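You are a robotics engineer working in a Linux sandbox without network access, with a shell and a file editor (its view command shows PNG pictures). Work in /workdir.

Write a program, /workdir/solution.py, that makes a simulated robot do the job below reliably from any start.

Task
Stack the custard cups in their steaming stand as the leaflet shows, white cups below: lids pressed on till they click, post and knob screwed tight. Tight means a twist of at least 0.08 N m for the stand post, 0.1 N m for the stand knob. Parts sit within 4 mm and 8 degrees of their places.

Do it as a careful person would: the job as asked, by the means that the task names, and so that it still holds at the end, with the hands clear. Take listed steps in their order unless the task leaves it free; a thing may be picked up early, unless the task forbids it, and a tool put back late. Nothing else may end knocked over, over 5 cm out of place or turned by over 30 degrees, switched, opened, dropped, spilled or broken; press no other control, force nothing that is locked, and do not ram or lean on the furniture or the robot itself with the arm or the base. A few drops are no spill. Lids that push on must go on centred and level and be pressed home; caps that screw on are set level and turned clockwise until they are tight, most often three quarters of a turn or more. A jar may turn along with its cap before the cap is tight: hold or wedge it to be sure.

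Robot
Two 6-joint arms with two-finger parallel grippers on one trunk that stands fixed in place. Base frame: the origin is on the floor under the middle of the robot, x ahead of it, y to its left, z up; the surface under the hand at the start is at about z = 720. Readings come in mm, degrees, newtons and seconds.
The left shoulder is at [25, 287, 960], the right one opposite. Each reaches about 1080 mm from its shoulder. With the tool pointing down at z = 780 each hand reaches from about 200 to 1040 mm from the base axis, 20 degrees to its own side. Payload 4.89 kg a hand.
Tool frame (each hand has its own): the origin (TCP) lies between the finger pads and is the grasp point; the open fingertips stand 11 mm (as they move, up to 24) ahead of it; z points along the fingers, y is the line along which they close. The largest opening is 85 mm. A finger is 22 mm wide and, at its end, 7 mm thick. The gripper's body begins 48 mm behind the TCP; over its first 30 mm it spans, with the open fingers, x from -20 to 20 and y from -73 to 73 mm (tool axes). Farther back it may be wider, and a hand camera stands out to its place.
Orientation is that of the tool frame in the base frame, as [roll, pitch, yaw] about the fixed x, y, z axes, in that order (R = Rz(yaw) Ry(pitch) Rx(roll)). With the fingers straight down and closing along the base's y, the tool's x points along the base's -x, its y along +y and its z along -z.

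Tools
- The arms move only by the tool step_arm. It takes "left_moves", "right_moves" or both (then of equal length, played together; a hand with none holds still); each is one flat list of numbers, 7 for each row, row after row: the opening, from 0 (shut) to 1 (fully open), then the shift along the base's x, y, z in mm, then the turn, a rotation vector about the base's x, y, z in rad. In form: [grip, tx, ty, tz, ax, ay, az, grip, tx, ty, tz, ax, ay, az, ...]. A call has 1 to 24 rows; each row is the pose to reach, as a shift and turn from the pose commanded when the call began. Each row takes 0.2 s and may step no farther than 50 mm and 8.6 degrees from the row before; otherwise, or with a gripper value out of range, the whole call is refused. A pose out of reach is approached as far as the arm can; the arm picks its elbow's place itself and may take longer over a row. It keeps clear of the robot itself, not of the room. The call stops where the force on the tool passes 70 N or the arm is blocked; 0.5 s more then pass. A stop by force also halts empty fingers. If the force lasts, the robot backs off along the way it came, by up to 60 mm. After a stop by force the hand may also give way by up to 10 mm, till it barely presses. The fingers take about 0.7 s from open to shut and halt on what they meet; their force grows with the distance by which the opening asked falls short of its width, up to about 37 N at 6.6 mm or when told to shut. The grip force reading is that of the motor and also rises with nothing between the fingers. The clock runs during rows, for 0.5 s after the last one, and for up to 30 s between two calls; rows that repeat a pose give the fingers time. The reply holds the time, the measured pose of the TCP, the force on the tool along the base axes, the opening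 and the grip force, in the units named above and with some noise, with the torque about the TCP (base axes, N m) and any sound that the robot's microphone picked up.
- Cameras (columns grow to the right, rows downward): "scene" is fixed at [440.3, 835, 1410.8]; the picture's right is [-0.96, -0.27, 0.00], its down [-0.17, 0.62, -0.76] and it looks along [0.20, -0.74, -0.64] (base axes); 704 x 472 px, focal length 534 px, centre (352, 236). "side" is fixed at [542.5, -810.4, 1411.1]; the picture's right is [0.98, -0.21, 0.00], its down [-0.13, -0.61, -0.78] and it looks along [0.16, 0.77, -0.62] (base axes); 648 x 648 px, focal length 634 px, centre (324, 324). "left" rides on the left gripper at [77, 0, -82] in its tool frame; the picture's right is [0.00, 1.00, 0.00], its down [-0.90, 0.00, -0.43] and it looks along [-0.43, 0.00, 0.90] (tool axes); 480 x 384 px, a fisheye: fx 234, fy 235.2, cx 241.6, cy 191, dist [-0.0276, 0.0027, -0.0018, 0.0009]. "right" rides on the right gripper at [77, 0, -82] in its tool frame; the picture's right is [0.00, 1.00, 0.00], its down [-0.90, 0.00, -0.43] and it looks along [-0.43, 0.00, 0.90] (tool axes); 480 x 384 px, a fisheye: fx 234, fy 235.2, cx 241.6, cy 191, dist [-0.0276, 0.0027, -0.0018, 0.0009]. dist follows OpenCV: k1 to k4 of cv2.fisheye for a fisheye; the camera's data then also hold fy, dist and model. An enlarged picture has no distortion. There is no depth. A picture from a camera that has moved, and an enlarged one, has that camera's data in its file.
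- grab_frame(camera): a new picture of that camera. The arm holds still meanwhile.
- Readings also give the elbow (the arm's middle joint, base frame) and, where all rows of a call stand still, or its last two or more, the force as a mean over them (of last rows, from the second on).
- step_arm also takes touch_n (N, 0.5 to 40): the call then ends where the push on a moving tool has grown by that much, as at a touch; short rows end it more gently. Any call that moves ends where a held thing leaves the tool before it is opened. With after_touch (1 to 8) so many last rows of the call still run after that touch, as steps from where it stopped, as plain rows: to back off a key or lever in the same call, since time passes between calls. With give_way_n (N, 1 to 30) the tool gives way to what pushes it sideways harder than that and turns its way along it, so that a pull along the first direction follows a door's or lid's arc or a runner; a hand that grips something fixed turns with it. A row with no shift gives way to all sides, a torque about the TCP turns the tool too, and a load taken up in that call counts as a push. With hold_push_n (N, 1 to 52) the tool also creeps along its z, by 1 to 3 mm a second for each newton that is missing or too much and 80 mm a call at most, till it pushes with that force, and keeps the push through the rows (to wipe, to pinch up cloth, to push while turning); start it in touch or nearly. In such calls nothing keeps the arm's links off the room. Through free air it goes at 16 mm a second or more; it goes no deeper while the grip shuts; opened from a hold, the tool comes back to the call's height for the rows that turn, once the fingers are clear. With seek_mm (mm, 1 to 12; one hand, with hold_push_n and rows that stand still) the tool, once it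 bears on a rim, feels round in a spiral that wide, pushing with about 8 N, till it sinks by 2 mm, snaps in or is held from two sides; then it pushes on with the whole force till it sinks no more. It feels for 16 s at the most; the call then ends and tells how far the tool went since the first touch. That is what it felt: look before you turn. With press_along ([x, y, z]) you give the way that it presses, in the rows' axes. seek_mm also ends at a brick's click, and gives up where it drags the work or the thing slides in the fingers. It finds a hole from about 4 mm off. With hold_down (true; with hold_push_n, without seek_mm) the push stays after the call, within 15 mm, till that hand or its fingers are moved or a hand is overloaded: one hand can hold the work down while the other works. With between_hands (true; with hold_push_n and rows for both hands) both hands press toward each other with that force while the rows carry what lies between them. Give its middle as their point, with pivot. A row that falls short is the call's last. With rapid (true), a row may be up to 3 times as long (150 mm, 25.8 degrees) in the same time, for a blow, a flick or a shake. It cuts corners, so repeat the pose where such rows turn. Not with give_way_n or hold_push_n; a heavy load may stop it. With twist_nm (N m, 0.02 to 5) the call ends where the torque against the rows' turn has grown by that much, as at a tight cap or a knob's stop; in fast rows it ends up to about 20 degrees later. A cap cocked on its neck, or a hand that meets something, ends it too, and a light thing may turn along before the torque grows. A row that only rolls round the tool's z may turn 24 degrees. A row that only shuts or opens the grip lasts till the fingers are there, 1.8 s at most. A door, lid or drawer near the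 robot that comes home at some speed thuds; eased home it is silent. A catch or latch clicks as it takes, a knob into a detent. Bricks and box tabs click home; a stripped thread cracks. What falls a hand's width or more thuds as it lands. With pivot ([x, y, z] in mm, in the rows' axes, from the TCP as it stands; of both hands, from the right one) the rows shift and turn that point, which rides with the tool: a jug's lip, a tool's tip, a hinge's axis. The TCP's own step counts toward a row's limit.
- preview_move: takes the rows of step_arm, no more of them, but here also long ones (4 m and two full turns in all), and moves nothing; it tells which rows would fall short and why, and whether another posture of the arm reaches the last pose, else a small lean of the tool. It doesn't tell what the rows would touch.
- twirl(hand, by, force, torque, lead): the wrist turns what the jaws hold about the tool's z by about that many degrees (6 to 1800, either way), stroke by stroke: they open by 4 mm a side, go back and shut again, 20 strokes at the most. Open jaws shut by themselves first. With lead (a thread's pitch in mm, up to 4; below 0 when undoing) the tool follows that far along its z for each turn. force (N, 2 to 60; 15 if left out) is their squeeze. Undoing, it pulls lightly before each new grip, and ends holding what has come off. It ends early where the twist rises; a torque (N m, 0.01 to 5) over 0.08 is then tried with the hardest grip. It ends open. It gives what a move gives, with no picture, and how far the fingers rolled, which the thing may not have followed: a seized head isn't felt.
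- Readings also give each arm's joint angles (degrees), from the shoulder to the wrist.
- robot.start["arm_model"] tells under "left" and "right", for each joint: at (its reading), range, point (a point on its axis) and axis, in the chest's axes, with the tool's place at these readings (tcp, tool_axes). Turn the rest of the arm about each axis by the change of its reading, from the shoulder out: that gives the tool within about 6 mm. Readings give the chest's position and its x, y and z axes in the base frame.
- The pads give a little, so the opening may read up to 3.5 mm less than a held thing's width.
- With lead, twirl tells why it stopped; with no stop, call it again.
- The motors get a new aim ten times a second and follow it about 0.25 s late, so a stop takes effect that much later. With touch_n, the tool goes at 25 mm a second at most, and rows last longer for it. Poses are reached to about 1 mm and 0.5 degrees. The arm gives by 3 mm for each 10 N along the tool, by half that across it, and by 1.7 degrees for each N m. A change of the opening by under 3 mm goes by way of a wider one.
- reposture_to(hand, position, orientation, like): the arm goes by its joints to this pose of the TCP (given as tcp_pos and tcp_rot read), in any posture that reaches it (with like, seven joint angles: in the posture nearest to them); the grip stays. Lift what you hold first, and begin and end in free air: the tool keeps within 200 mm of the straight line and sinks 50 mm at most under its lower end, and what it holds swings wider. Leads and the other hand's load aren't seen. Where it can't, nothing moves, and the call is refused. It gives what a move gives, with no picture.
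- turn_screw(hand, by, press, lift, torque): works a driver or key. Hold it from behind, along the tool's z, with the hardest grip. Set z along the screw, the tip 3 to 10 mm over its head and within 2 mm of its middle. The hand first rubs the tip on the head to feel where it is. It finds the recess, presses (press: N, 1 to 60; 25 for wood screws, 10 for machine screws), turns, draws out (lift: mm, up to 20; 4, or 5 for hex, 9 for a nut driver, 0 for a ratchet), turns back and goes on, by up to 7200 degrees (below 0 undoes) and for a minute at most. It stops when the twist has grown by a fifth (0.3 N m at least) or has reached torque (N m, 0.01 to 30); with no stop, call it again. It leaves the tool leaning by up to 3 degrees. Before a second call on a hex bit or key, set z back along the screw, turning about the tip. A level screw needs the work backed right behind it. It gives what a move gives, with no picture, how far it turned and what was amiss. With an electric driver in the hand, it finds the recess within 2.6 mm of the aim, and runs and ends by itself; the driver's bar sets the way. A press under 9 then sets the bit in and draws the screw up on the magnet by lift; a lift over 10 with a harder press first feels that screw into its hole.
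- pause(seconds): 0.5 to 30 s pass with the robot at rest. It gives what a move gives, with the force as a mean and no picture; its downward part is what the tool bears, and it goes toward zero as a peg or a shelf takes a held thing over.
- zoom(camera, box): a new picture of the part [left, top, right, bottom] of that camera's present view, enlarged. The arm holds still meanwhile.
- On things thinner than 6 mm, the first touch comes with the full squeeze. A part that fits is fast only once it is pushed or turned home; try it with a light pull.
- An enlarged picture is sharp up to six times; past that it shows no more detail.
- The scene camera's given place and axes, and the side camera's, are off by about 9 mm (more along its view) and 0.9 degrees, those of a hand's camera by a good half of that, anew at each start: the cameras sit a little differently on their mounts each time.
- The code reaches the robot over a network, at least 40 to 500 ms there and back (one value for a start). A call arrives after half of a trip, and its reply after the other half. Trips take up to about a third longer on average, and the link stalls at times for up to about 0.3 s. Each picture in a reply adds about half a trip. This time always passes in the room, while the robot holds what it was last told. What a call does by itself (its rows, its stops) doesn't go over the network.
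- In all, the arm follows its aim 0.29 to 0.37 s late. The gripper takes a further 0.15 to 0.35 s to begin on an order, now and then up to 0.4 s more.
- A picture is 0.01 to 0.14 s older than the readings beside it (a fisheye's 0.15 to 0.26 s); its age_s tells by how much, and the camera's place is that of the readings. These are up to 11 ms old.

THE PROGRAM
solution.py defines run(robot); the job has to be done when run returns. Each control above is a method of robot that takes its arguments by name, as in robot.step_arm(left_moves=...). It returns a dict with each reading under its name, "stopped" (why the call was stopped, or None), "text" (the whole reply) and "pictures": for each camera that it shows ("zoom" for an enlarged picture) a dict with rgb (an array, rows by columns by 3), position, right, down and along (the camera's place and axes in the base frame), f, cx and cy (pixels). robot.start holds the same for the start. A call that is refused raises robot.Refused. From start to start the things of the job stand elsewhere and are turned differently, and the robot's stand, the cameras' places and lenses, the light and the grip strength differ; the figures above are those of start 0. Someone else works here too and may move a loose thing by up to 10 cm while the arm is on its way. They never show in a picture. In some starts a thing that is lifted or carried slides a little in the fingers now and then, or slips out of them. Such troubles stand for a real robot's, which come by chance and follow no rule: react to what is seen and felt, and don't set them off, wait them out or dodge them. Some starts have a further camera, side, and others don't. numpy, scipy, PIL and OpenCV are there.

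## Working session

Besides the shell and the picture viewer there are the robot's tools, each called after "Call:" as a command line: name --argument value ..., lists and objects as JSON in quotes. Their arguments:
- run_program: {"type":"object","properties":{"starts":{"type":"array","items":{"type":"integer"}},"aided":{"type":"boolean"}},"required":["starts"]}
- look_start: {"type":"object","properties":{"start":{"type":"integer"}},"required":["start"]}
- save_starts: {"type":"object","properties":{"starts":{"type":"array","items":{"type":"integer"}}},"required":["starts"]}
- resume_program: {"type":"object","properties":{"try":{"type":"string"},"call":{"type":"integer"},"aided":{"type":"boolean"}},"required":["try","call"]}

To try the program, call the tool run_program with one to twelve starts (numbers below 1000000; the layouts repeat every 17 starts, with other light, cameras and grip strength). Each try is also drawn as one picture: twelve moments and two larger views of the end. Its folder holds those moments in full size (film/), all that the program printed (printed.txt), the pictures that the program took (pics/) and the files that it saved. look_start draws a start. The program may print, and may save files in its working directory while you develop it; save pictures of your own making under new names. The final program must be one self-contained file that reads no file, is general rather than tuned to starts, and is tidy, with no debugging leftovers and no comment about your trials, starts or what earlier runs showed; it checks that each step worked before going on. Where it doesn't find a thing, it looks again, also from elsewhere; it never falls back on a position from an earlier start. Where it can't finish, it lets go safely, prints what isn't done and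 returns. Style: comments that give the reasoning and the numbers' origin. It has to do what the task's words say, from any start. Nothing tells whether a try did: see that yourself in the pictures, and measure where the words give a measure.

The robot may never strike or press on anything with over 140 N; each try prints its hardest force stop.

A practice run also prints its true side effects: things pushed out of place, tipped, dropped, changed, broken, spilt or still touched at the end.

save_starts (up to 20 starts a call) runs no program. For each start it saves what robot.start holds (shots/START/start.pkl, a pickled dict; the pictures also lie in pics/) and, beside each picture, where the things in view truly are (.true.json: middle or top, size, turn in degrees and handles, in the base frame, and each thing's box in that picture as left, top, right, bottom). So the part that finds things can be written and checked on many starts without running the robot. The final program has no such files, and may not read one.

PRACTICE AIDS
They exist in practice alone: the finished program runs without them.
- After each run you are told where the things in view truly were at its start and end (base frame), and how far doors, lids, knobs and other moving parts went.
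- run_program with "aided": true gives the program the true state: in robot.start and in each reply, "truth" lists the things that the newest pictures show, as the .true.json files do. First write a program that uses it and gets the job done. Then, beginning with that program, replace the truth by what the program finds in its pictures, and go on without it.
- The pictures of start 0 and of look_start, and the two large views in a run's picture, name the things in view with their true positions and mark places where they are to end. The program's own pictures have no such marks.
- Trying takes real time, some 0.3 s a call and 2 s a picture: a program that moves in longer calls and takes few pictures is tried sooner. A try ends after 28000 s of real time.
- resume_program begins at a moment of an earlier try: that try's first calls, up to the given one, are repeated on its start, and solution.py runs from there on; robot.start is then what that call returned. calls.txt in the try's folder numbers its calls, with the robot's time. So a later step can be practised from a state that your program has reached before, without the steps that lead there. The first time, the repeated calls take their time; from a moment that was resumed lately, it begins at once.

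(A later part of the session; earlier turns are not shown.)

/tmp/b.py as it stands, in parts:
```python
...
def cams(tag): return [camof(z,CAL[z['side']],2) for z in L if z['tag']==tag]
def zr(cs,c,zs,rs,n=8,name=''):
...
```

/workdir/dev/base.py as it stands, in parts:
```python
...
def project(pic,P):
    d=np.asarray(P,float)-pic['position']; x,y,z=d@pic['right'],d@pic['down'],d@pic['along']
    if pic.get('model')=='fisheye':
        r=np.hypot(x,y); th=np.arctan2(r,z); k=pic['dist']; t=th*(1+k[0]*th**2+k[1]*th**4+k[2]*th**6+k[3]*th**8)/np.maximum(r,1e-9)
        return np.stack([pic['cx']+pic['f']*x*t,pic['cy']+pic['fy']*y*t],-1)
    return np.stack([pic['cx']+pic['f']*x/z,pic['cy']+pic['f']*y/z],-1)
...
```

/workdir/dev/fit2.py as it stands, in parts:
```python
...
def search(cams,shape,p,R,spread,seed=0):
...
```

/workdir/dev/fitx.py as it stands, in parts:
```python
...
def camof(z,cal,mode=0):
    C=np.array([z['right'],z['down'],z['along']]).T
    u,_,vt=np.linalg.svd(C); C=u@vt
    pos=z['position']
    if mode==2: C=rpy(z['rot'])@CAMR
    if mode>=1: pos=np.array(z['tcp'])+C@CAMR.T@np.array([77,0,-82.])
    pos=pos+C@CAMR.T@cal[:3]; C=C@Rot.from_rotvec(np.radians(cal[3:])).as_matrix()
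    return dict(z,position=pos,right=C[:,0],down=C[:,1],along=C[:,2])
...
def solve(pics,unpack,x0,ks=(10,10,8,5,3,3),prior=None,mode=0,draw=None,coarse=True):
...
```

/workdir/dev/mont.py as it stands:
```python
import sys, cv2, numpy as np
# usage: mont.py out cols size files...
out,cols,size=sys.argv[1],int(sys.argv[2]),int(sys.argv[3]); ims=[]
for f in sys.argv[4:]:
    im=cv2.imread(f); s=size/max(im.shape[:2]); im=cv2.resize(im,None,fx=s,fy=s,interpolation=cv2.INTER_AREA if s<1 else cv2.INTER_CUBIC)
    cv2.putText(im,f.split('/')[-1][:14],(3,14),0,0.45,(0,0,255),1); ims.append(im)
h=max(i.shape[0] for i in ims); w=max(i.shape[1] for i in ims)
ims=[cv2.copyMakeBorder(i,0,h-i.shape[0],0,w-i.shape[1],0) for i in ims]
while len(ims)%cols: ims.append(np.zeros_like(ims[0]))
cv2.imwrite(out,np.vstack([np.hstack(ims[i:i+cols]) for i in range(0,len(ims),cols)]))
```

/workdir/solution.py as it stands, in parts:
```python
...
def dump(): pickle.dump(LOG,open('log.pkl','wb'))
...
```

```bash
cd /workdir; ls -la --time-style=full-iso runs/00[56]*/printed.txt; cut -c1-330 runs/005_start0/printed.txt | sed 's/ \[\] {}//' | tail -n +3
```

```text
-rw-r--r-- 1 agent agent 8292 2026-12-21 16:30:21.135860164 +0000 runs/005_start0/printed.txt
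-rw-r--r-- 1 agent agent 8029 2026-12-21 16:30:36.059860164 +0000 runs/005_start17/printed.txt
 right t 8.6 cmd [ 600. -150. 1000.] pos [600.3, -151.1, 999.4] [180.0, 0.0, -180.0] F [-0.7, -0.2, 0.4] T [0.02, 0.01, 0.03] o 85.1 0.1 stop None
    >> ['left_mean force: [-0.04, 0.01, 0.01]', 'right_mean force: [-0.04, 0.22, 0.17]'] ['left_mean force', 'right_mean force']
 right t 11.8 cmd [ 600. -150. 1000.] pos [600.3, -151.1, 999.4] [180.0, 0.0, -180.0] F [-0.1, 0.3, 0.2] T [0.0, 0.0, 0.01] o 60.4 0.0 stop None
    >> ['left_mean force: [-0.09, -0.08, -0.04]', 'right_mean force: [0.13, 0.03, 0.07]'] ['left_mean force', 'right_mean force']
 right t 15.5 cmd [ 600. -150. 1000.] pos [600.3, -151.1, 999.4] [180.0, 0.0, -180.0] F [-0.2, 0.0, 0.9] T [0.01, 0.03, 0.0] o 0.0 29.6 stop None
    >> ['left_mean force: [-0.04, 0.11, 0.06]', 'right_mean force: [-0.04, -0.06, 0.03]'] ['left_mean force', 'right_mean force']
 right t 19.8 cmd [ 600. -150. 1000.] pos [600.0, -150.5, 1000.1] [179.9, 0.0, -90.2] F [-0.1, 1.5, -0.5] T [0.02, 0.0, 0.01] o 0.0 29.8 stop None
 right t 22.1 cmd [ 600. -150. 1000.] pos [600.0, -150.5, 1000.1] [179.9, 0.0, -90.2] F [0.8, 1.0, 0.2] T [0.02, 0.01, -0.03] o 0.0 30.2 stop None
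    >> ['left_mean force: [0.02, -0.01, -0.05]', 'right_mean force: [0.06, -0.07, -0.08]'] ['left_mean force', 'right_mean force']
 right t 25.3 cmd [ 600. -150. 1000.] pos [600.0, -150.5, 1000.1] [179.9, 0.0, -89.7] F [0.7, 0.2, 0.4] T [-0.02, 0.01, -0.01] o 25.8 0.0 stop None
    >> ['left_mean force: [0.03, 0.12, 0.15]', 'right_mean force: [-0.03, 0.09, 0.08]'] ['left_mean force', 'right_mean force']
 right t 28.8 cmd [ 600. -150. 1000.] pos [600.0, -150.5, 1000.1] [179.9, 0.0, -89.7] F [-0.1, 0.9, -0.2] T [-0.02, 0.0, 0.02] o 60.0 0.0 stop None
    >> ['left_mean force: [0.02, 0.1, -0.14]', 'right_mean force: [0.08, 0.0, 0.01]'] ['left_mean force', 'right_mean force']
 right t 32.4 cmd [ 600. -150. 1000.] pos [600.0, -150.5, 1000.0] [179.9, 0.0, -89.7] F [-1.3, -0.2, -0.2] T [0.01, 0.0, -0.02] o 85.0 0.0 stop None
    >> ['left_mean force: [-0.22, -0.13, 0.06]', 'right_mean force: [0.04, 0.23, -0.15]'] ['left_mean force', 'right_mean force']
 left t 44.6 cmd [830.  53. 775.] pos [829.5, 52.2, 775.6] [179.8, 0.0, 179.9] F [-0.2, -0.3, 0.3] T [0.01, 0.04, 0.02] o 21.4 0.0 stop None
    >> ['left_mean force: [0.45, 0.14, -0.18]', 'right_mean force: [-0.05, 0.15, 0.26]'] ['left_mean force', 'right_mean force']
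 left t 47.7 cmd [830.8  53.6 767.9] pos [830.8, 53.7, 768.0] [-179.7, 0.2, 179.9] F [0.3, -0.6, 0.2] T [0.0, 0.0, 0.0] o 21.4 0.0 stop None
 left t 49.5 cmd [830.8  53.6 767.9] pos [830.7, 53.4, 768.2] [-179.7, 0.2, 179.9] F [0.7, 0.1, -0.5] T [0.03, 0.03, 0.05] o 5.6 35.5 stop None
    >> ['left_mean force: [0.25, -0.25, 0.08]', 'right_mean force: [0.07, 0.07, -0.05]'] ['left_mean force', 'right_mean force']
pause left t 51.5 cmd [830.8  53.6 767.9] pos [830.7, 53.4, 768.2] [-179.7, 0.2, 179.9] F [0.7, 0.9, -0.1] T [0.03, -0.02, -0.01] o 5.6 35.5 stop None
    >> ['left_mean force: [0.14, -0.13, 0.29]', 'right_mean force: [0.05, -0.11, -0.17]'] ['left_mean force', 'right_mean force']
 left t 53.5 cmd [830.8  53.6 773.9] pos [830.3, 53.4, 772.2] [-179.7, 0.1, 179.9] F [-0.7, 0.0, -5.6] T [0.0, 0.0, -0.01] o 5.6 35.8 stop None
    >> ['left_mean force: [-0.03, 0.19, -5.33]', 'right_mean force: [-0.02, -0.25, -0.31]'] ['left_mean force', 'right_mean force']
 left t 55.7 cmd [795.8  30.6 773.9] pos [796.0, 31.1, 773.3] [-179.7, 0.1, 179.9] F [-0.3, -0.1, -5.4] T [0.02, -0.01, -0.02] o 5.6 34.9 stop None
    >> ['left_mean force: [-0.25, 0.1, -5.53]', 'right_mean force: [0.06, -0.13, 0.26]'] ['left_mean force', 'right_mean force']
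 left t 57.8 cmd [795.6  30.8 768.3] pos [795.6, 30.8, 768.3] [-179.7, 0.1, 179.9] F [1.0, -0.3, -5.3] T [0.01, 0.02, 0.01] o 5.6 35.1 stop stopped in row 5 (left hand): the force on the tool changed by as much as was asked; the commanded pose now lies on the row's line, as far along as the tool got
    >> ["stopped in row 5 (left hand): the force on the tool changed by as much as was asked; the commanded pose now lies on the row's line, as far along as the tool got"] ['stopped in row 5 (left hand)']
 left t 59.4 cmd [795.6  30.8 768.3] pos [795.7, 30.7, 768.5] [-179.7, 0.1, 179.9] F [0.4, -0.4, 0.6] T [-0.01, -0.01, 0.0] o 26.1 0.1 stop None
    >> ['left_mean force: [0.01, 0.02, -1.23]', 'right_mean force: [0.05, 0.2, -0.02]'] ['left_mean force', 'right_mean force']
 left t 61.8 cmd [795.6  30.8 868.3] pos [796.6, 30.6, 870.2] [-179.8, 0.2, 179.9] F [0.0, 0.6, -0.2] T [-0.02, 0.01, 0.03] o 85.3 0.1 stop None
 left t 65.0 cmd [650. 300. 950.] pos [653.0, 300.1, 952.2] [-179.6, 0.2, 179.9] F [-0.3, 1.3, -0.5] T [-0.02, -0.01, -0.06] o 85.3 0.0 stop None
 right t 70.1 cmd [ 862.8 -318.2  885.8] pos [862.2, -318.1, 885.5] [-180.0, 0.0, -179.8] F [0.4, -0.2, -0.2] T [0.04, 0.0, -0.01] o 42.9 0.0 stop None
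 right t 71.5 cmd [ 862.8 -318.2  845.8] pos [863.7, -317.9, 845.2] [-180.0, 0.0, -179.8] F [-0.5, -1.1, -0.3] T [0.01, -0.02, -0.01] o 42.9 0.0 stop None
 right t 73.8 cmd [ 862.8 -318.2  845.8] pos [863.9, -317.9, 845.3] [-180.0, 0.0, -179.8] F [0.6, -0.1, -0.4] T [0.02, -0.01, -0.01] o 15.8 36.7 stop None
    >> ['left_mean force: [0.09, -0.06, 0.16]', 'right_mean force: [-0.23, 0.23, 0.08]'] ['left_mean force', 'right_mean force']
 right t 76.1 cmd [ 862.8 -318.2  915.8] pos [860.7, -316.7, 916.6] [-180.0, 0.0, -179.8] F [-0.4, 0.7, -1.4] T [0.02, 0.0, 0.01] o 15.8 36.6 stop None
    >> ['left_mean force: [0.07, -0.17, -0.03]', 'right_mean force: [-0.41, -0.31, -0.96]'] ['left_mean force', 'right_mean force']
 right t 79.3 cmd [795.  30. 915.] pos [795.8, 30.9, 915.2] [-180.0, -0.1, -179.8] F [0.3, 0.0, -0.4] T [-0.01, 0.04, 0.01] o 15.8 37.2 stop None
 right t 82.3 cmd [793.5  30.1 879.5] pos [794.6, 29.8, 880.1] [180.0, 0.0, 179.7] F [0.1, 0.3, -1.2] T [0.0, 0.01, 0.0] o 15.8 37.1 stop None
 right t 85.2 cmd [793.3  30.2 871.8] pos [793.3, 30.2, 871.8] [180.0, -0.1, 179.7] F [0.0, -0.4, -1.1] T [-0.01, -0.01, 0.01] o 15.8 36.7 stop stopped in row 7 (right hand): the force on the tool changed by as much as was asked; the commanded pose now lies on the row's line, as far along as the tool got
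    >> ["stopped in row 7 (right hand): the force on the tool changed by as much as was asked; the commanded pose now lies on the row's line, as far along as the tool got"] ['stopped in row 7 (right hand)']
 right t 96.5 cmd [790.6  32.3 864.9] pos [790.6, 32.3, 864.9] [179.5, 0.6, 179.8] F [0.9, 0.9, -1.4] T [-0.12, 0.16, 0.0] o 15.8 36.1 stop stopped in row 4 (right hand): it sank and bears again, or is held from two sides; the commanded pose is now the measured one
    >> ['left_mean force: [0.06, 0.11, -0.09]', 'right_mean force: [1.6, 2.05, 6.26]', 'the right tool went since the first touch: [-4.0, 1.9, 0.1]', 'stopped in row 4 (right hand): it sank and bears again, or is held from two sides; the commanded pose is now the measured one'] ['left_mean force', 'right_mean force', 'the right 
twirl right t 149.2 cmd [790.6  32.3 864.9] pos [791.4, 32.0, 862.8] [179.2, 1.6, 179.7] F [0.6, -0.1, 0.1] T [0.0, 0.03, -0.01] o 24.7 0.0 stop None
    >> ['left_mean force: [0.03, -0.06, 0.05]', 'right_mean force: [-0.03, 0.03, 0.13]', 'fingers rolled: 720.0', 'strokes: 6'] ['left_mean force', 'right_mean force', 'fingers rolled', 'strokes']
twirl right t 187.6 cmd [790.6  32.3 864.9] pos [791.2, 31.4, 862.2] [179.7, 1.6, 179.1] F [-0.6, 0.7, -0.8] T [0.04, -0.01, -0.01] o 24.5 0.1 stop the twist at the wrist rose to the torque asked for
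    >> ['left_mean force: [-0.19, 0.03, -0.11]', 'right_mean force: [-0.15, -0.15, -0.06]', 'fingers rolled: 331.0', 'strokes: 5', 'stopped: the twist at the wrist rose to the torque asked for'] ['left_mean force', 'right_mean force', 'fingers rolled', 'strokes']
```

```bash
cd /workdir; cat > /tmp/c.py <<'EOF'
import sys; sys.path.insert(0,'dev')
from fit2 import *
L=pickle.load(open('runs/005_start0/log.pkl','rb'))
CAL={'left':np.array([-8.9,0.12,4.49,0.67,-0.41,-0.01]),'right':np.array([-7.21,0.24,6.42,0.44,0.03,-0.31])}
ims=[]
for z in L:
    if z['tag'] in('side85','side0','front0','front26','front60','front85'):
        cam=camof(z,CAL['left'],2); s=1.7
        X,Z=np.meshgrid(np.arange(-110,110,1/s),np.arange(190,-40,-1/s))
        uv=project(cam,np.stack([600+X,-150.7+0*X,1000+Z],-1)).astype(np.float32)
        im=cv2.remap(z['rgb'][:,:,::-1],uv[...,0],uv[...,1],1); im=(255*(im/255)**.6).astype(np.uint8); o=im.copy()
        for x in range(-100,101,20): cv2.line(o,(int((x+110)*s),0),(int((x+110)*s),999),(0,0,255) if x%100==0 else (0,200,0),1)
        for x in range(-20,181,20): cv2.line(o,(0,int((190-x)*s)),(999,int((190-x)*s)),(0,0,255) if x%100==0 else (0,200,0),1)
        ims.append(cv2.addWeighted(im,.7,o,.3,0))
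    if z['tag']=='postin': cv2.imwrite('/tmp/postin.png',z['rgb'][:,:,::-1])
cv2.imwrite('/tmp/m.png',np.vstack([np.hstack(ims[:3]),np.hstack(ims[3:6])]))
EOF
python3 /tmp/c.py
```

```text
(no output)
```

View /tmp/m.png

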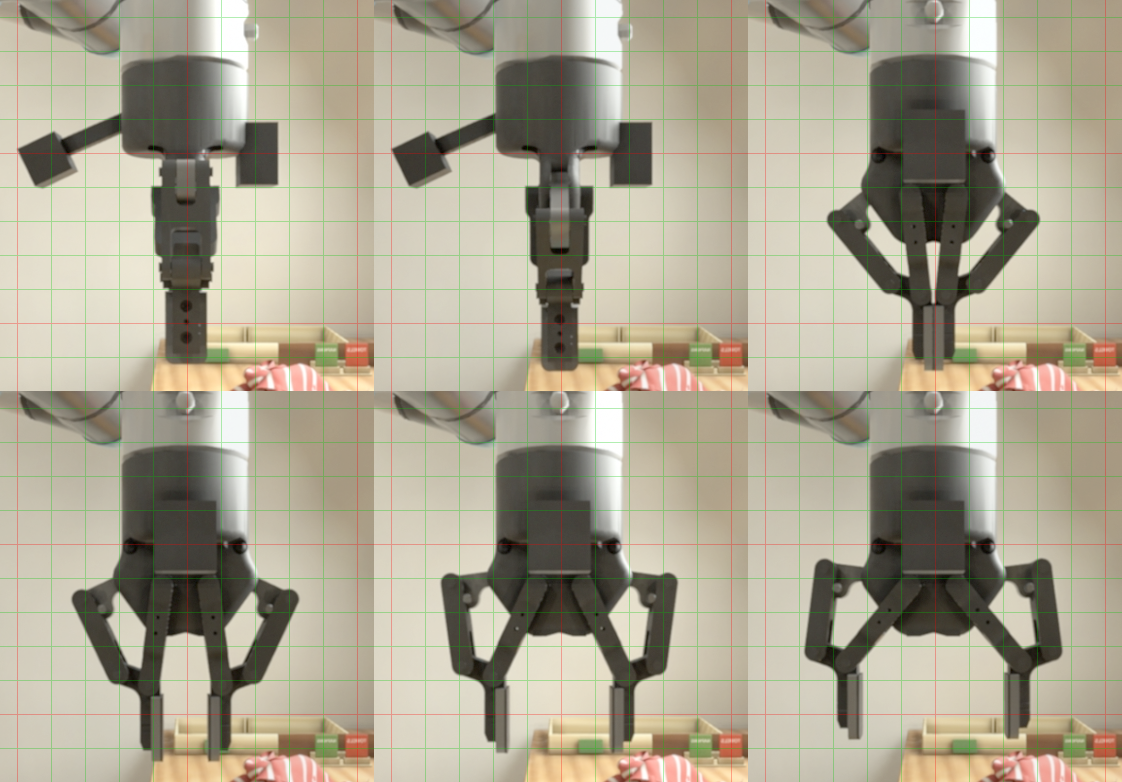

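```bash
cd /workdir; cat > /tmp/d.py <<'EOF'
import sys; sys.path.insert(0,'dev'); sys.path.insert(0,'/tmp')
from b import *
def ray(pic,u,v): d=pic['along']+pic['right']*(u-pic['cx'])/pic['f']+pic['down']*(v-pic['cy'])/pic['f']; return pic['position'],d/np.linalg.norm(d)
def tri(*rs):
    A=sum(np.eye(3)-np.outer(d,d) for o,d in rs); b=sum((np.eye(3)-np.outer(d,d))@o for o,d in rs); return np.linalg.solve(A,b)
def atz(pic,u,v,z): o,d=ray(pic,u,v); return o+d*(z-o[2])/d[2]
S=lambda s:pickle.load(open(f'shots/{s}/start.pkl','rb'))['pictures']
p=S(0)
print('leaflet',tri(ray(p['scene'],49,125),ray(p['side'],510,113)),tri(ray(p['scene'],180,35),ray(p['side'],648,221)),tri(ray(p['scene'],167,260),ray(p['side'],427,245)),tri(ray(p['scene'],257,147),ray(p['side'],520,377)))
print('board',[atz(p['scene'],u,v,728).round() for u,v in((105,371),(327,433),(305,114),(437,131))])
for s,F,pts in((12,(878,190),((299,392),(214,249))),(13,(828,40),((206,355),)),(6,(528,190),((180,220),(327,131))),(1,(828,140),((545,216),(372,135))),(16,(778,190),((423,306),)),(2,(878,40),((454,260),)),(10,(928,190),((188,270),(266,166)))):
    print(s,[(atz(S(s)['scene'],u,v,722)[:2]-F).round() for u,v in pts])
for z in (760,780,800): print('bar',z,atz(S(6)['scene'],399,405,z),atz(S(6)['scene'],544,98,z),atz(p['scene'],603,96,z))
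cs=cams('cover'); q,R,sc=search(cs,([(0,0,18,8),(0,0,18,13)],[],[],[]),np.array([669,391,728.]),np.eye(3),[2,2,2,0,0,0]); print(q,sc); q[2]=728
zr(cs,q,A(-4,25,.25),A(72,92,.15),4,'outer'); zr(cs,q,A(-4,25,.25),A(2,18,.15),4,'inner')
cs=cams('post'); q,R,sc=search(cs,([(0,0,130,8)],[(0,0,0,8,130,8),(0,0,130,3,143,3)],[],[]),np.array([863,-318,728.]),np.eye(3),[2,2,2,0,0,0]); print(q,sc); q[2]=728
zr(cs,q,A(120,150,.25),A(1,10,.1),4,'post')
cs=cams('knob')+cams('post'); ims=[]
for cam in cs[:3]+cs[4:5]:
    X,Y=np.meshgrid(np.arange(900,975,.2),np.arange(-315,-390,-.2)); uv=project(cam,np.stack([X,Y,0*X+737],-1)).astype(np.float32)
    im=cv2.remap(cam['rgb'][:,:,::-1],uv[...,0],uv[...,1],1); im=(255*(im/255)**.5).astype(np.uint8)
    for k in range(0,375,50): im[k,::4]=(0,0,255); im[::4,k]=(0,0,255)
    ims.append(im)
cv2.imwrite('/tmp/m.png',np.hstack(ims))
EOF
python3 /tmp/d.py
```

```text
leaflet [1110.18  228.5   997.24] [1109.89 -183.26 1000.41] [973.37 222.33 737.2 ] [ 971.67 -188.42  747.53]
board [array([935., 464., 728.]), array([577., 471., 728.]), array([ 919., -407.,  728.]), array([ 558., -410.,  728.])]
12 [array([115., 174.]), array([  98., -225.])]
13 [array([141., 152.])]
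6 [array([229., 236.]), array([ 144., -189.])]
1 [array([ 238., -199.]), array([181., 231.])]
16 [array([ 116., -194.])]
2 [array([ 123., -110.])]
10 [array([241., 163.]), array([ 159., -253.])]
bar 760 [168.1  551.68 760.  ] [ 245.87 -373.65  760.  ] [ 143.11 -667.35  760.  ]
bar 780 [165.01 560.22 780.  ] [ 240.61 -339.38  780.  ] [ 152.24 -621.18  780.  ]
bar 800 [161.92 568.76 800.  ] [ 235.36 -305.1   800.  ] [ 161.38 -575.01  800.  ]
[668.56 390.89 727.04] 0.1594316
outer (z,r,score) [(3.5, 81.0, 0.58), (2.0, 81.9, 0.57), (1.2, 78.2, 0.55), (-3.8, 80.9, 0.4)]
inner (z,r,score) [(17.0, 8.6, 0.67), (8.0, 7.1, 0.37), (16.8, 14.9, 0.36), (3.2, 8.1, 0.35)]
[ 863.16 -317.95  725.57] 0.3415711
post (z,r,score) [(142.5, 1.9, 0.56), (124.8, 1.9, 0.55), (129.0, 2.7, 0.52), (128.2, 7.2, 0.5)]
```

View /tmp/m.png

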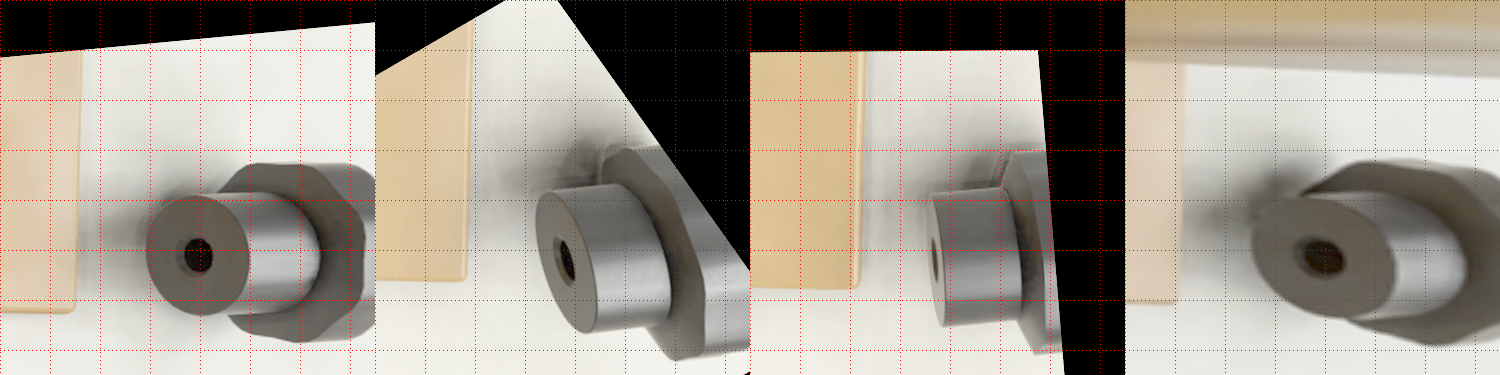

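```bash
cd /workdir; ls runs/005_start0/pics/*zoom.png | tail -6 | tr '\n' ' '; python3 dev/mont.py /tmp/m.png 4 330 $(ls runs/005_start0/pics/*zoom.png | tail -5 | sed -n '1p;2p;3p;5p')
```

```text
runs/005_start0/pics/040_zoom.png runs/005_start0/pics/054_zoom.png runs/005_start0/pics/057_zoom.png runs/005_start0/pics/060_zoom.png runs/005_start0/pics/063_zoom.png runs/005_start0/pics/066_zoom.png 
```

View /tmp/m.png

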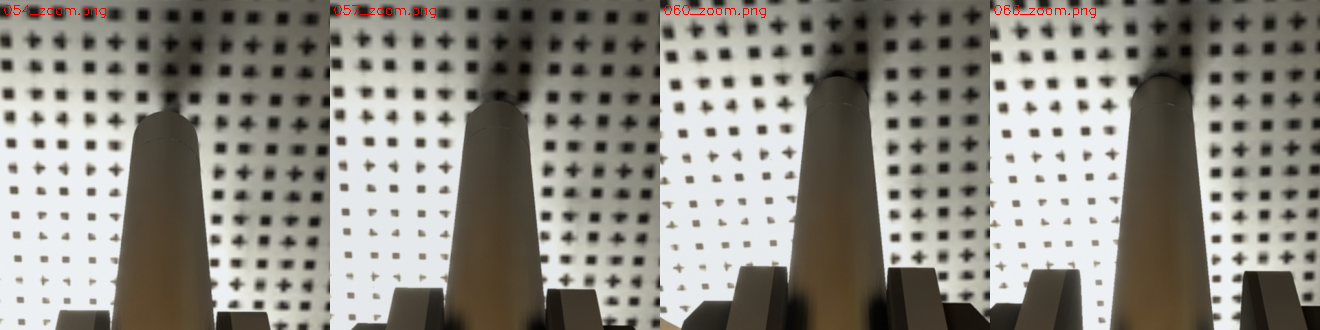

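```bash
mkdir -p /workdir/src; cd /workdir/src; cat > a_base.py <<'EOF'
"""Stack six custard cups in their steaming stand, in the order of the leaflet.

Every part is round, so each is described by a few circles and walls, and is
located by laying that outline over the edges in the hand cameras' pictures.
A part is looked at before it is taken and again in the fingers before it is
set down; each step is then checked by touch, sound or a further picture.

Lengths are in mm, angles in degrees, forces in N and torques in N m.  Poses
are 4 x 4 matrices in the base frame unless they say otherwise.
"""
import math
from dataclasses import dataclass, field

import cv2
import numpy as np
from scipy.ndimage import gaussian_filter1d, maximum_filter, maximum_filter1d
from scipy.optimize import least_squares
from scipy.spatial.transform import Rotation

TABLE = 720.0       # height of the table, as the task gives it
BOARD = TABLE + 8   # top of the wooden board on which most parts are laid out


class Setback(Exception):
    """A step went wrong in a way that a fresh look and a new attempt may cure."""


# ------------------------------------------------------------------ geometry

X, Y, Z = np.eye(3)
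DOWN = np.diag([-1.0, 1.0, -1.0])   # fingers down, camera on the robot's side


def turn(axis, degrees):
    return Rotation.from_rotvec(np.multiply.outer(np.radians(degrees), axis)).as_matrix()


def pose(position=(0, 0, 0), rotation=np.eye(3)):
    result = np.zeros(np.shape(rotation)[:-2] + (4, 4))
    result[..., :3, :3], result[..., :3, 3], result[..., 3, 3] = rotation, position, 1
    return result


def shifted(frame, shift):
    result = frame.copy()
    result[..., :3, 3] += shift
    return result


def apply(frame, points):
    return points @ np.swapaxes(frame[..., :3, :3], -1, -2) + frame[..., None, :3, 3]


inverse = np.linalg.inv


def unit(vectors):
    return vectors / np.maximum(np.linalg.norm(vectors, axis=-1, keepdims=True), 1e-9)


def wrap(degrees, period=360):
    return (degrees + period / 2) % period - period / 2


def bearing(vector):
    return np.degrees(np.arctan2(vector[..., 1], vector[..., 0]))


def tilt(frame):
    return math.degrees(math.acos(np.clip(frame[2, 2], -1, 1)))


def apart(a, b):
    """Level distance between the origins of two poses."""
    return math.dist(a[:2, 3], b[:2, 3])


def circle(radius, count):
    angles = np.linspace(0, 2 * np.pi, count, endpoint=False)
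    return radius * np.c_[np.cos(angles), np.sin(angles), np.zeros(count)]


# --------------------------------------------------------------------- parts

@dataclass
class Shape:
    """A part in its own frame: the origin under its middle, z up its axis.

    The sizes are measured on the parts, from calibrated close-ups.
    """
    solids: list    # cones (x, y, z0, r0, z1, r1) that fill and hide space
    rims: list      # circles (x, y, z, r) that show as edges
    backs: list     # rounded rims, sharp only where they form the silhouette
    walls: list     # cones whose sides show as edges
    width: float    # across the place where the fingers hold it
    tips: float     # height on the axis to which the fingertips reach
    leans: tuple    # angles between tool and axis at which it can be held

    @property
    def height(self):
        return max(solid[4] for solid in self.solids)

    @property
    def radius(self):
        return max(solid[5] for solid in self.solids)


PLATE = 2.5                      # thickness of a tier's plate
SEATS = circle(53.0, 3)          # middles of a tier's three rings
CUP_WALL = (0, 0, 0, 22.5, 41, 26)
POST_WALLS = [(0, 0, 0, 8, 128.5, 8), (0, 0, 129, 3, 143, 3)]
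KNOB_WALLS = [(0, 0, 0, 12, 16, 12), (0, 0, 16, 18.3, 29, 18.3)]
TUBE = (0, 0, PLATE, 13, 56, 13)

SHAPES = {
    "foot": Shape(solids=[(0, 0, 10, 88, 14, 88), (0, 0, 14, 3, 28, 3)],
                  rims=[(0, 0, 14, 88)], backs=[], walls=[(0, 0, 17, 3, 28, 3)],
                  width=6, tips=18.5, leans=(0, 10, 20, 30)),
    "post": Shape(solids=POST_WALLS,
                  rims=[(0, 0, 0, 8), (0, 0, 128.7, 7.7), (0, 0, 143, 2.4)], backs=[],
                  walls=POST_WALLS, width=16, tips=96, leans=(0, 10, 20, 30, 40, 50)),
    "tier": Shape(solids=[(0, 0, 0, 85, PLATE, 85), TUBE],
                  rims=[(0, 0, PLATE, 85), (0, 0, 56, 13), (0, 0, 56, 8.7)]
                  + [(x, y, 10.5, r) for x, y, _ in SEATS for r in (24.4, 26.7)],
                  backs=[], walls=[TUBE], width=26, tips=36, leans=(0, 10, 20, 30, 35, 40)),
    "cup": Shape(solids=[CUP_WALL],
                 rims=[(0, 0, 0, 22.5), (0, 0, 41.3, 26), (0, 0, 41.9, 23.4)], backs=[],
                 walls=[CUP_WALL], width=52, tips=23, leans=(0, 10, -10, 20, 30)),
    "lid": Shape(solids=[(0, 0, 0, 30, 10.4, 30)],
                 rims=[(0, 0, 0, 30)], backs=[(0, 0, 11.3, 29.6)], walls=[],
                 width=60, tips=2, leans=(0, 10, -10, 20)),
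    "cover": Shape(solids=[(0, 0, 0, 82, 3, 82), (0, 0, 3, 15, 18, 15)],
                   rims=[(0, 0, 3, 82), (0, 0, 18, 15), (0, 0, 18, 8.7)], backs=[], walls=[],
                   width=30, tips=5, leans=(0, 10, 20, 30)),
    "knob": Shape(solids=KNOB_WALLS,
                  rims=[(0, 0, 0, 12), (0, 0, 16, 18.3), (0, 0, 29, 18.3)], backs=[],
                  walls=KNOB_WALLS, width=37, tips=14, leans=(0, 10, 20, 30)),
}


@dataclass(eq=False)
class Part:
    kind: str
    pose: np.ndarray
    colour: str = ""
    quality: float = 0.0    # how well its outline matched the last pictures

    @property
    def shape(self):
        return SHAPES[self.kind]

    @property
    def name(self):
        return f"{self.colour} {self.kind}".strip()

    @property
    def middle(self):
        return self.pose[:3, 3] + self.pose[:3, 2] * self.shape.height / 2

    def hull(self):
        """Points round its solids, in its own frame."""
        return np.vstack([circle(r, 8 + int(r / 2)) + (x, y, z)
                          for x, y, z0, r0, z1, r1 in self.shape.solids
                          for z, r in zip(np.linspace(z0, z1, 3), np.linspace(r0, r1, 3))])

    def columns(self):
        """Upright cylinders (x, y, radius, top) that cover it and all below it."""
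        solids = self.shape.solids
        if self.kind == "tier":
            solids = solids + [(x, y, 0, 27, 11, 27) for x, y, _ in SEATS]
        slope = math.sin(math.radians(tilt(self.pose)))
        result = []
        for x, y, z0, r0, z1, r1 in solids:
            count = 1 + int((z1 - z0) * slope / 5)
            for share in np.linspace(1, 0, count):
                radius = r0 + (r1 - r0) * share
                p = self.pose @ (x, y, z0 + (z1 - z0) * share, 1)
                result.append((p[0], p[1], radius, p[2] + radius * slope))
        return result
EOF
cat > b_arm.py <<'EOF'


# ---------------------------------------------------------------------- arms

WIDEST = 85.0
REACH_MARGIN = 8     # the arm model is good to about 6 mm
ROLL_LIMIT = 165     # the last joint ends at 175 degrees either way
# Where the hand camera is meant to sit in the tool frame; its axes are the columns.
MOUNT = pose((77, 0, -82), np.array([[0, 1, 0], [-0.9023, 0, -0.4311], [-0.4311, 0, 0.9023]]).T)


def tip_depth(opening):
    """How far the fingertips stand ahead of the TCP: they swing on 57 mm links."""
    return 24.2 - 57 + math.sqrt(57 ** 2 - (opening / 2 - 5.5) ** 2)


def hand_boxes(opening):
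    """The hand as boxes (low corner, high corner) in the tool frame, measured on it."""
    half, tip = opening / 2, tip_depth(opening)
    finger = [((-11, half, tip - 6), (11, half + 7.5, tip)),
              ((-11, half, tip - 38), (11, half + 13, tip - 6)),
              ((-17, half + 1, tip - 56), (17, half + 32, tip - 38)),
              ((-19, half / 2 + 6, -92), (19, 63 + opening / 7, tip - 56))]
    mirrored = [((a[0], -b[1], a[2]), (b[0], -a[1], b[2])) for a, b in finger]
    return np.array(finger + mirrored + [
        ((-19, -42, -98), (19, 42, -48)),       # palm
        ((-38, -22, -200), (38, 22, -98)),      # round body, as two crossed boxes
        ((-22, -38, -200), (22, 38, -98)),
        ((-55, -17, -118), (-31, 17, -82)),     # box opposite the camera
        ((38, -6, -125), (64, 6, -100)),        # camera bracket
        ((64, -14, -113), (98, 14, -80))])      # camera


def hand_points(opening):
    """Points on the hand's boxes, close enough that the post cannot pass between."""
    clouds = []
    for low, high in hand_boxes(opening):
        axes = [np.linspace(a, b, 2 + int((b - a) / step))
                for a, b, step in zip(low, high, (11, 11, 22))]
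        grid = np.stack(np.meshgrid(*axes), -1).reshape(-1, 3)
        clouds.append(grid[((grid == low) | (grid == high)).any(1)])
    return np.vstack(clouds)


class Arm:
    """One arm with its hand, its camera and what it holds."""

    def __init__(self, robot, side):
        self.robot, self.side = robot, side
        self.lens = robot.start["pictures"][side]
        self.mount = MOUNT
        self.load = None        # the part in the fingers
        self.hold = None        # its pose in the tool frame
        self.read(robot.start)
        self.grip = self.opening

        model = robot.start["arm_model"][side]
        points = np.array(model["point"]) + robot.start["chest position"]
        across = np.array(model["axis"][1])

        def link(a, b):
            return np.linalg.norm(np.cross(b - a, across))

        self.base = points[0]
        self.length = link(points[1], points[3]) + link(points[3], points[4])
        self.offset = (points[5] - points[0]) @ across
        self.wrist = abs((points[6] - points[5]) @ model["axis"][5])
        self.hand = abs((np.subtract(model["tcp"], model["point"][5])) @ model["axis"][6])

    def read(self, reply):
        self.reply = reply
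        angles = Rotation.from_euler("xyz", reply[f"{self.side}_tcp_rot"], degrees=True)
        self.pose = pose(reply[f"{self.side}_tcp_pos"], angles.as_matrix())
        self.opening = reply[f"{self.side}_opening"]
        self.force = np.array(reply.get(f"{self.side}_mean force", reply[f"{self.side}_ft_force"]))
        if self.load:
            self.load.pose = self.pose @ self.hold
        return reply["stopped"]

    def posture(self, poses):
        """For tool poses: spare reach, the last joint's angle, the wrist joints' places."""
        z = poses[..., :3, 2]
        centre = poses[..., :3, 3] - self.hand * z
        out = centre - self.base
        distance = np.maximum(np.hypot(out[..., 0], out[..., 1]), abs(self.offset) + 1)
        azimuth = np.arctan2(out[..., 1], out[..., 0]) - np.arcsin(self.offset / distance)
        across = np.stack([-np.sin(azimuth), np.cos(azimuth), 0 * azimuth], -1)
        forward = unit(np.cross(z, across))
        inner = centre - self.wrist * forward
        outer = inner - self.offset * across
        spare = self.length - np.linalg.norm(outer - self.base, axis=-1)
        # Stay well off the wrist's singularity and the circle round the base.
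        sound = (abs((z * across).sum(-1)) < 0.85) & (distance > 2 * abs(self.offset))
        roll = np.degrees(np.arctan2(-(poses[..., :3, 1] * forward).sum(-1),
                                     -(poses[..., :3, 0] * forward).sum(-1)))
        return np.where(sound, spare, -1000), roll, np.stack([centre, inner, outer], -2)

    def reaches(self, poses, margin=REACH_MARGIN):
        spare, roll, _ = self.posture(poses)
        return (spare > margin) & (abs(roll) < ROLL_LIMIT)

    def drawn_in(self, goal):
        """The pose, pulled toward the arm's base as far as it takes to reach it."""
        inward = unit((self.base - goal[:3, 3]) * (1, 1, 0))
        for distance in range(0, 400, 5):
            near = shifted(goal, inward * distance)
            if self.posture(near)[0] > 2 * REACH_MARGIN:
                return near
        return goal

    def between(self, start, goal, shares):
        """Poses on the way; the hand swivels the way round that its last joint allows."""
        swivel = wrap(bearing(goal[:3, 1]) - bearing(start[:3, 1]))
        roll = self.posture(goal)[1] - self.posture(start)[1]
        swivel += 360 * round((roll - swivel) / 360)
        rest = Rotation.from_matrix(turn(Z, -swivel) @ goal[:3, :3] @ start[:3, :3].T).as_rotvec()
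        leaning = Rotation.from_rotvec(np.outer(shares, rest)).as_matrix()
        return pose(start[:3, 3] + np.outer(shares, goal[:3, 3] - start[:3, 3]),
                    turn(Z, swivel * shares) @ leaning @ start[:3, :3])

    def rows(self, waypoints, stride):
        """One pose for each row of step_arm, eased in and out."""
        result, start = [], self.pose
        for goal in waypoints:
            trial = self.between(start, goal, np.linspace(0, 1, 9))[:, :3, :3]
            angle = np.degrees(Rotation.from_matrix(
                trial[1:] @ trial[:-1].transpose(0, 2, 1)).magnitude().max() * 8)
            # A row may turn by 8.6 degrees.
            count = math.ceil(max(math.dist(start[:3, 3], goal[:3, 3]) / stride, angle / 8, 1))
            shares = np.arange(1, count + 1) / count
            if count > 1:
                shares = np.r_[0.35 / count, shares[:-1], 1 - 0.3 / count, 1]
            result += list(self.between(start, goal, shares))
            start = goal
        return result

    def move(self, *waypoints, opening=None, stride=45, rest=1, **options):
        """Go through the waypoints; tells why the move was stopped, if it was.

        Rows count from the measured pose, so each move also takes out the
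        error that the last one left.  Resting rows let the arm settle.
        """
        if opening is not None:
            self.grip = min(opening, WIDEST)
        rows, origin = self.rows(waypoints or [self.pose], stride), self.pose
        rows += rows[-1:] * rest
        # 21 rows of 8 degrees keep a call's rotation vectors under half a turn.
        calls = math.ceil(len(rows) / 21)
        for batch in np.array_split(np.array(rows), calls):
            turns = Rotation.from_matrix(batch[:, :3, :3] @ origin[:3, :3].T).as_rotvec()
            table = np.c_[np.full(len(batch), self.grip / WIDEST),
                          batch[:, :3, 3] - origin[:3, 3], turns]
            stopped = self.read(self.robot.step_arm(
                **{f"{self.side}_moves": table.ravel().tolist()}, **options))
            if stopped:
                return stopped
            origin = batch[-1]
        return None

    def zoom(self, points, pad=4):
        """An enlarged picture of the hand camera that takes in these points."""
        pixels = project(self.lens, apply(inverse(self.pose @ self.mount), points))
        size = self.lens["rgb"].shape[1::-1]
        low = np.clip(pixels.min(0) - pad, 0, np.subtract(size, 30))
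        high = np.clip(pixels.max(0) + pad, low + 30, size)
        reply = self.robot.zoom(camera=self.side, box=[int(v) for v in (*low, *high)])
        return View(reply["pictures"]["zoom"], self)
EOF
cat > c_view.py <<'EOF'


# ------------------------------------------------------------------ pictures

def project(lens, points):
    """Pixels of points given in the camera's frame."""
    x, y, z = np.moveaxis(points, -1, 0)
    if lens.get("model") == "fisheye":
        radius = np.maximum(np.hypot(x, y), 1e-9)
        angle = np.arctan2(radius, z)
        scale = angle * np.polyval([*lens["dist"][::-1], 1], angle ** 2) / radius
    else:
        scale = 1 / np.maximum(z, 1e-3)
    return np.stack([lens["cx"] + lens["f"] * x * scale,
                     lens["cy"] + lens.get("fy", lens["f"]) * y * scale], -1)


def sample(image, pixels):
    pixels = np.clip(pixels, -10, 5000).astype(np.float32)
    return cv2.remap(image, pixels[..., 0], pixels[..., 1], cv2.INTER_LINEAR,
                     borderMode=cv2.BORDER_REPLICATE)


class View:
    """A picture with the pose it was taken from."""

    def __init__(self, picture, arm=None):
        self.lens, self.arm = picture, arm
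        self.rgb = picture["rgb"].astype(np.float32) / 255
        # Colour counts for more than lightness, in which shadows and gleams differ.
        self.lab = cv2.cvtColor(self.rgb, cv2.COLOR_RGB2Lab) * np.float32([1, 1.5, 1.5])
        if arm:
            self.tool, self.opening = arm.pose, arm.opening

    @property
    def pose(self):
        if self.arm:
            return self.tool @ self.arm.mount
        axes = [self.lens[name] for name in ("right", "down", "along")]
        return pose(self.lens["position"], np.transpose(axes))

    @property
    def eye(self):
        return self.pose[:3, 3]

    def pixels(self, points):
        camera = self.pose
        return project(self.lens, (points - camera[:3, 3]) @ camera[:3, :3])

    def frames(self, points):
        pixels = self.pixels(points)
        return ((pixels > 2) & (pixels < np.subtract(self.rgb.shape[1::-1], 3))).all(-1)

    def shows(self, points, parts=()):
        """Which points are in the picture and hidden by neither the hand nor a part."""
        shown = self.frames(points)
        if self.arm:
            ends = apply(inverse(self.tool), points)
            eye = self.arm.mount[:3, 3]
            for low, high in hand_boxes(self.opening)[:9]:
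                with np.errstate(divide="ignore", invalid="ignore"):
                    a, b = (low - 1 - eye) / (ends - eye), (high + 1 - eye) / (ends - eye)
                enter, leave = np.minimum(a, b).max(-1), np.maximum(a, b).min(-1)
                shown &= (enter > leave) | (enter > 1) | (leave < 0)
        for part in parts:
            back = inverse(part.pose)
            ends = apply(back, points)
            rays = apply(back, self.eye[None]) - ends
            rise = np.where(abs(rays[:, 2]) < 1e-6, 1e-6, rays[:, 2])
            for x, y, z0, r0, z1, r1 in part.shape.solids:
                # A ray is deepest in a cone where it passes the axis, or at an end face.
                a, b = (z0 + 0.1 - ends[:, 2]) / rise, (z1 - 0.1 - ends[:, 2]) / rise
                first, last = np.maximum(np.minimum(a, b), 0), np.minimum(np.maximum(a, b), 1)
                offset = ends[:, :2] - (x, y)
                nearest = -(offset * rays[:, :2]).sum(1) / ((rays[:, :2] ** 2).sum(1) + 1e-9)
                for share in (first, last, np.clip(nearest, first, last)):
                    radius = r0 + (r1 - r0) * (ends[:, 2] + share * rise - z0) / (z1 - z0)
                    gap = np.linalg.norm(offset + share[:, None] * rays[:, :2], axis=1) - radius
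                    shown &= (first > last) | (gap > -0.15)
        return shown

    def hsv(self, points):
        """Median hue (degrees), saturation and value at these points."""
        colour = np.median(sample(self.rgb, self.pixels(points)[None])[0], axis=0)
        return cv2.cvtColor(colour[None, None], cv2.COLOR_RGB2HSV)[0, 0]
EOF
cat > ../dev/e4.py <<'EOF'


import pickle
LOG=[]
def keep(v,tag):
    LOG.append(dict(pic=v.lens,tool=v.tool,opening=v.opening,side=v.arm.side,tag=tag))
def handpose(p,yaw=0,lean=0): return pose(p,turn(Z,yaw)@turn(Y,-lean)@DOWN)
def run(robot):
    T=robot.start['truth']; F=np.array([t['centre'] for t in T if t['name']=='stand foot'][0])
    post=np.array([t['centre'] for t in T if t['name']=='stand post'][0])
    arms={s:Arm(robot,s) for s in ('left','right')}
    for s,sg in (('right',-1),('left',1)): arms[s].move(handpose((500,sg*520,1080)))
    for s,sg in (('right',-1),('left',1)):
        A=arms[s]
        for dy in (390,130):
            g=A.drawn_in(handpose((F[0]-140,F[1]+sg*dy,1060),0,10))
            print(A.move(g,rest=2),g[:3,3],A.pose[:3,3],A.posture(A.pose)[:2],A.reply[s+'_joint angles'])
            keep(View(robot.zoom(camera=s,box=[110,30,374,270])['pictures']['zoom'],A),'survey')
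        lids=[t for t in T if t['name']=='cup lid']
        P=np.array(min(lids,key=lambda t:np.hypot(t['centre'][0]-300,t['centre'][1]-F[1]-sg*150)+10*t['tilt'])['centre'])
        az=bearing(P-A.base)
        for d,yaw,lean in ((220,0,0),(110,0,25),(110,65,-15),(62,65,0),(62,-65,0),(130,-65,0)):
            g=handpose(P,az+yaw,lean); g=shifted(g,-g[:3,2]*d); g[2,3]=max(g[2,3],796)
            st=A.move(g,rest=2); print(st,(A.pose-g)[:3,3].round(1),np.round(A.posture(A.pose)[:2],1),A.reply[s+'_joint angles'])
            keep(A.zoom(P+circle(45,12)),('cal',P))
        A.move(shifted(A.pose,Z*150),handpose((500,sg*520,1080)))
    pickle.dump(LOG,open('log.pkl','wb'))
EOF
cd ..; cat src/a_base.py src/b_arm.py src/c_view.py dev/e4.py > solution.py; python3 - <<'EOF'
import pickle,numpy as np
exec(open('/workdir/solution.py').read())
class R: start=pickle.load(open('/workdir/shots/0/start.pkl','rb'))
for s in('left','right'):
    A=Arm(R,s); print(A.base,A.length,A.offset,A.wrist,A.hand,A.posture(A.pose),A.posture(handpose((700,100,800),90))[:2], len(hand_points(60)))
    r=A.rows([handpose((700,100,800),150,20),handpose((700,100,800),-150,0)],45); print(np.round(A.posture(np.array(r))[1]))
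EOF
```

```text
[ 60.  420.  960.1] 816.882512313055 -133.98663000000002 99.96070999999999 242.04637000000002 (array(296.48286382), np.float64(14.812643964859003), array([[ 538.6       ,  155.8       , 1253.14637   ],
       [ 441.91682873,  181.18716085, 1253.14637   ],
       [ 475.94559991,  310.78060108, 1253.14637   ]])) (array(208.41465791), np.float64(105.7725934007947)) 1036
[  18.   23.   31.   40.   48.   56.   65.   73.   82.   90.   98.  107.
  115.  123.  131.  139.  147.  154.  161.  166.  168.  166.  161.  154.
  147.  140.  132.  124.  116.  108.  100.   92.   84.   75.   67.   58.
   50.   42.   33.   25.   17.    8.   -0.   -8.  -16.  -25.  -33.  -41.
  -49.  -57.  -65.  -72.  -80.  -88.  -96. -103. -111. -119. -126. -132.
 -134.]
[  60.  -420.   960.1] 816.9261662890224 133.99708 100.02198 242.10203999999996 (array(245.78600224), np.float64(5.827912622120573), array([[ 627.2       , -343.2       , 1303.40204   ],
       [ 527.69499766, -333.04367229, 1303.40204   ],
       [ 514.08880574, -466.34816955, 1303.40204   ]])) (array(98.59095466), np.float64(60.25790486542315)) 1036
[   8.   11.   17.   23.   29.   35.   41.   47.   53.   60.   66.   73.
   80.   86.   93.  100.  106.  113.  120.  125.  127.  124.  119.  111.
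  103.   94.   86.   77.   69.   60.   52.   43.   35.   27.   18.   10.
    2.   -6.  -15.  -23.  -31.  -39.  -47.  -55.  -63.  -71.  -79.  -87.
  -95. -102. -110. -118. -125. -133. -141. -149. -156. -164. -172. -177.
 -180.]
```

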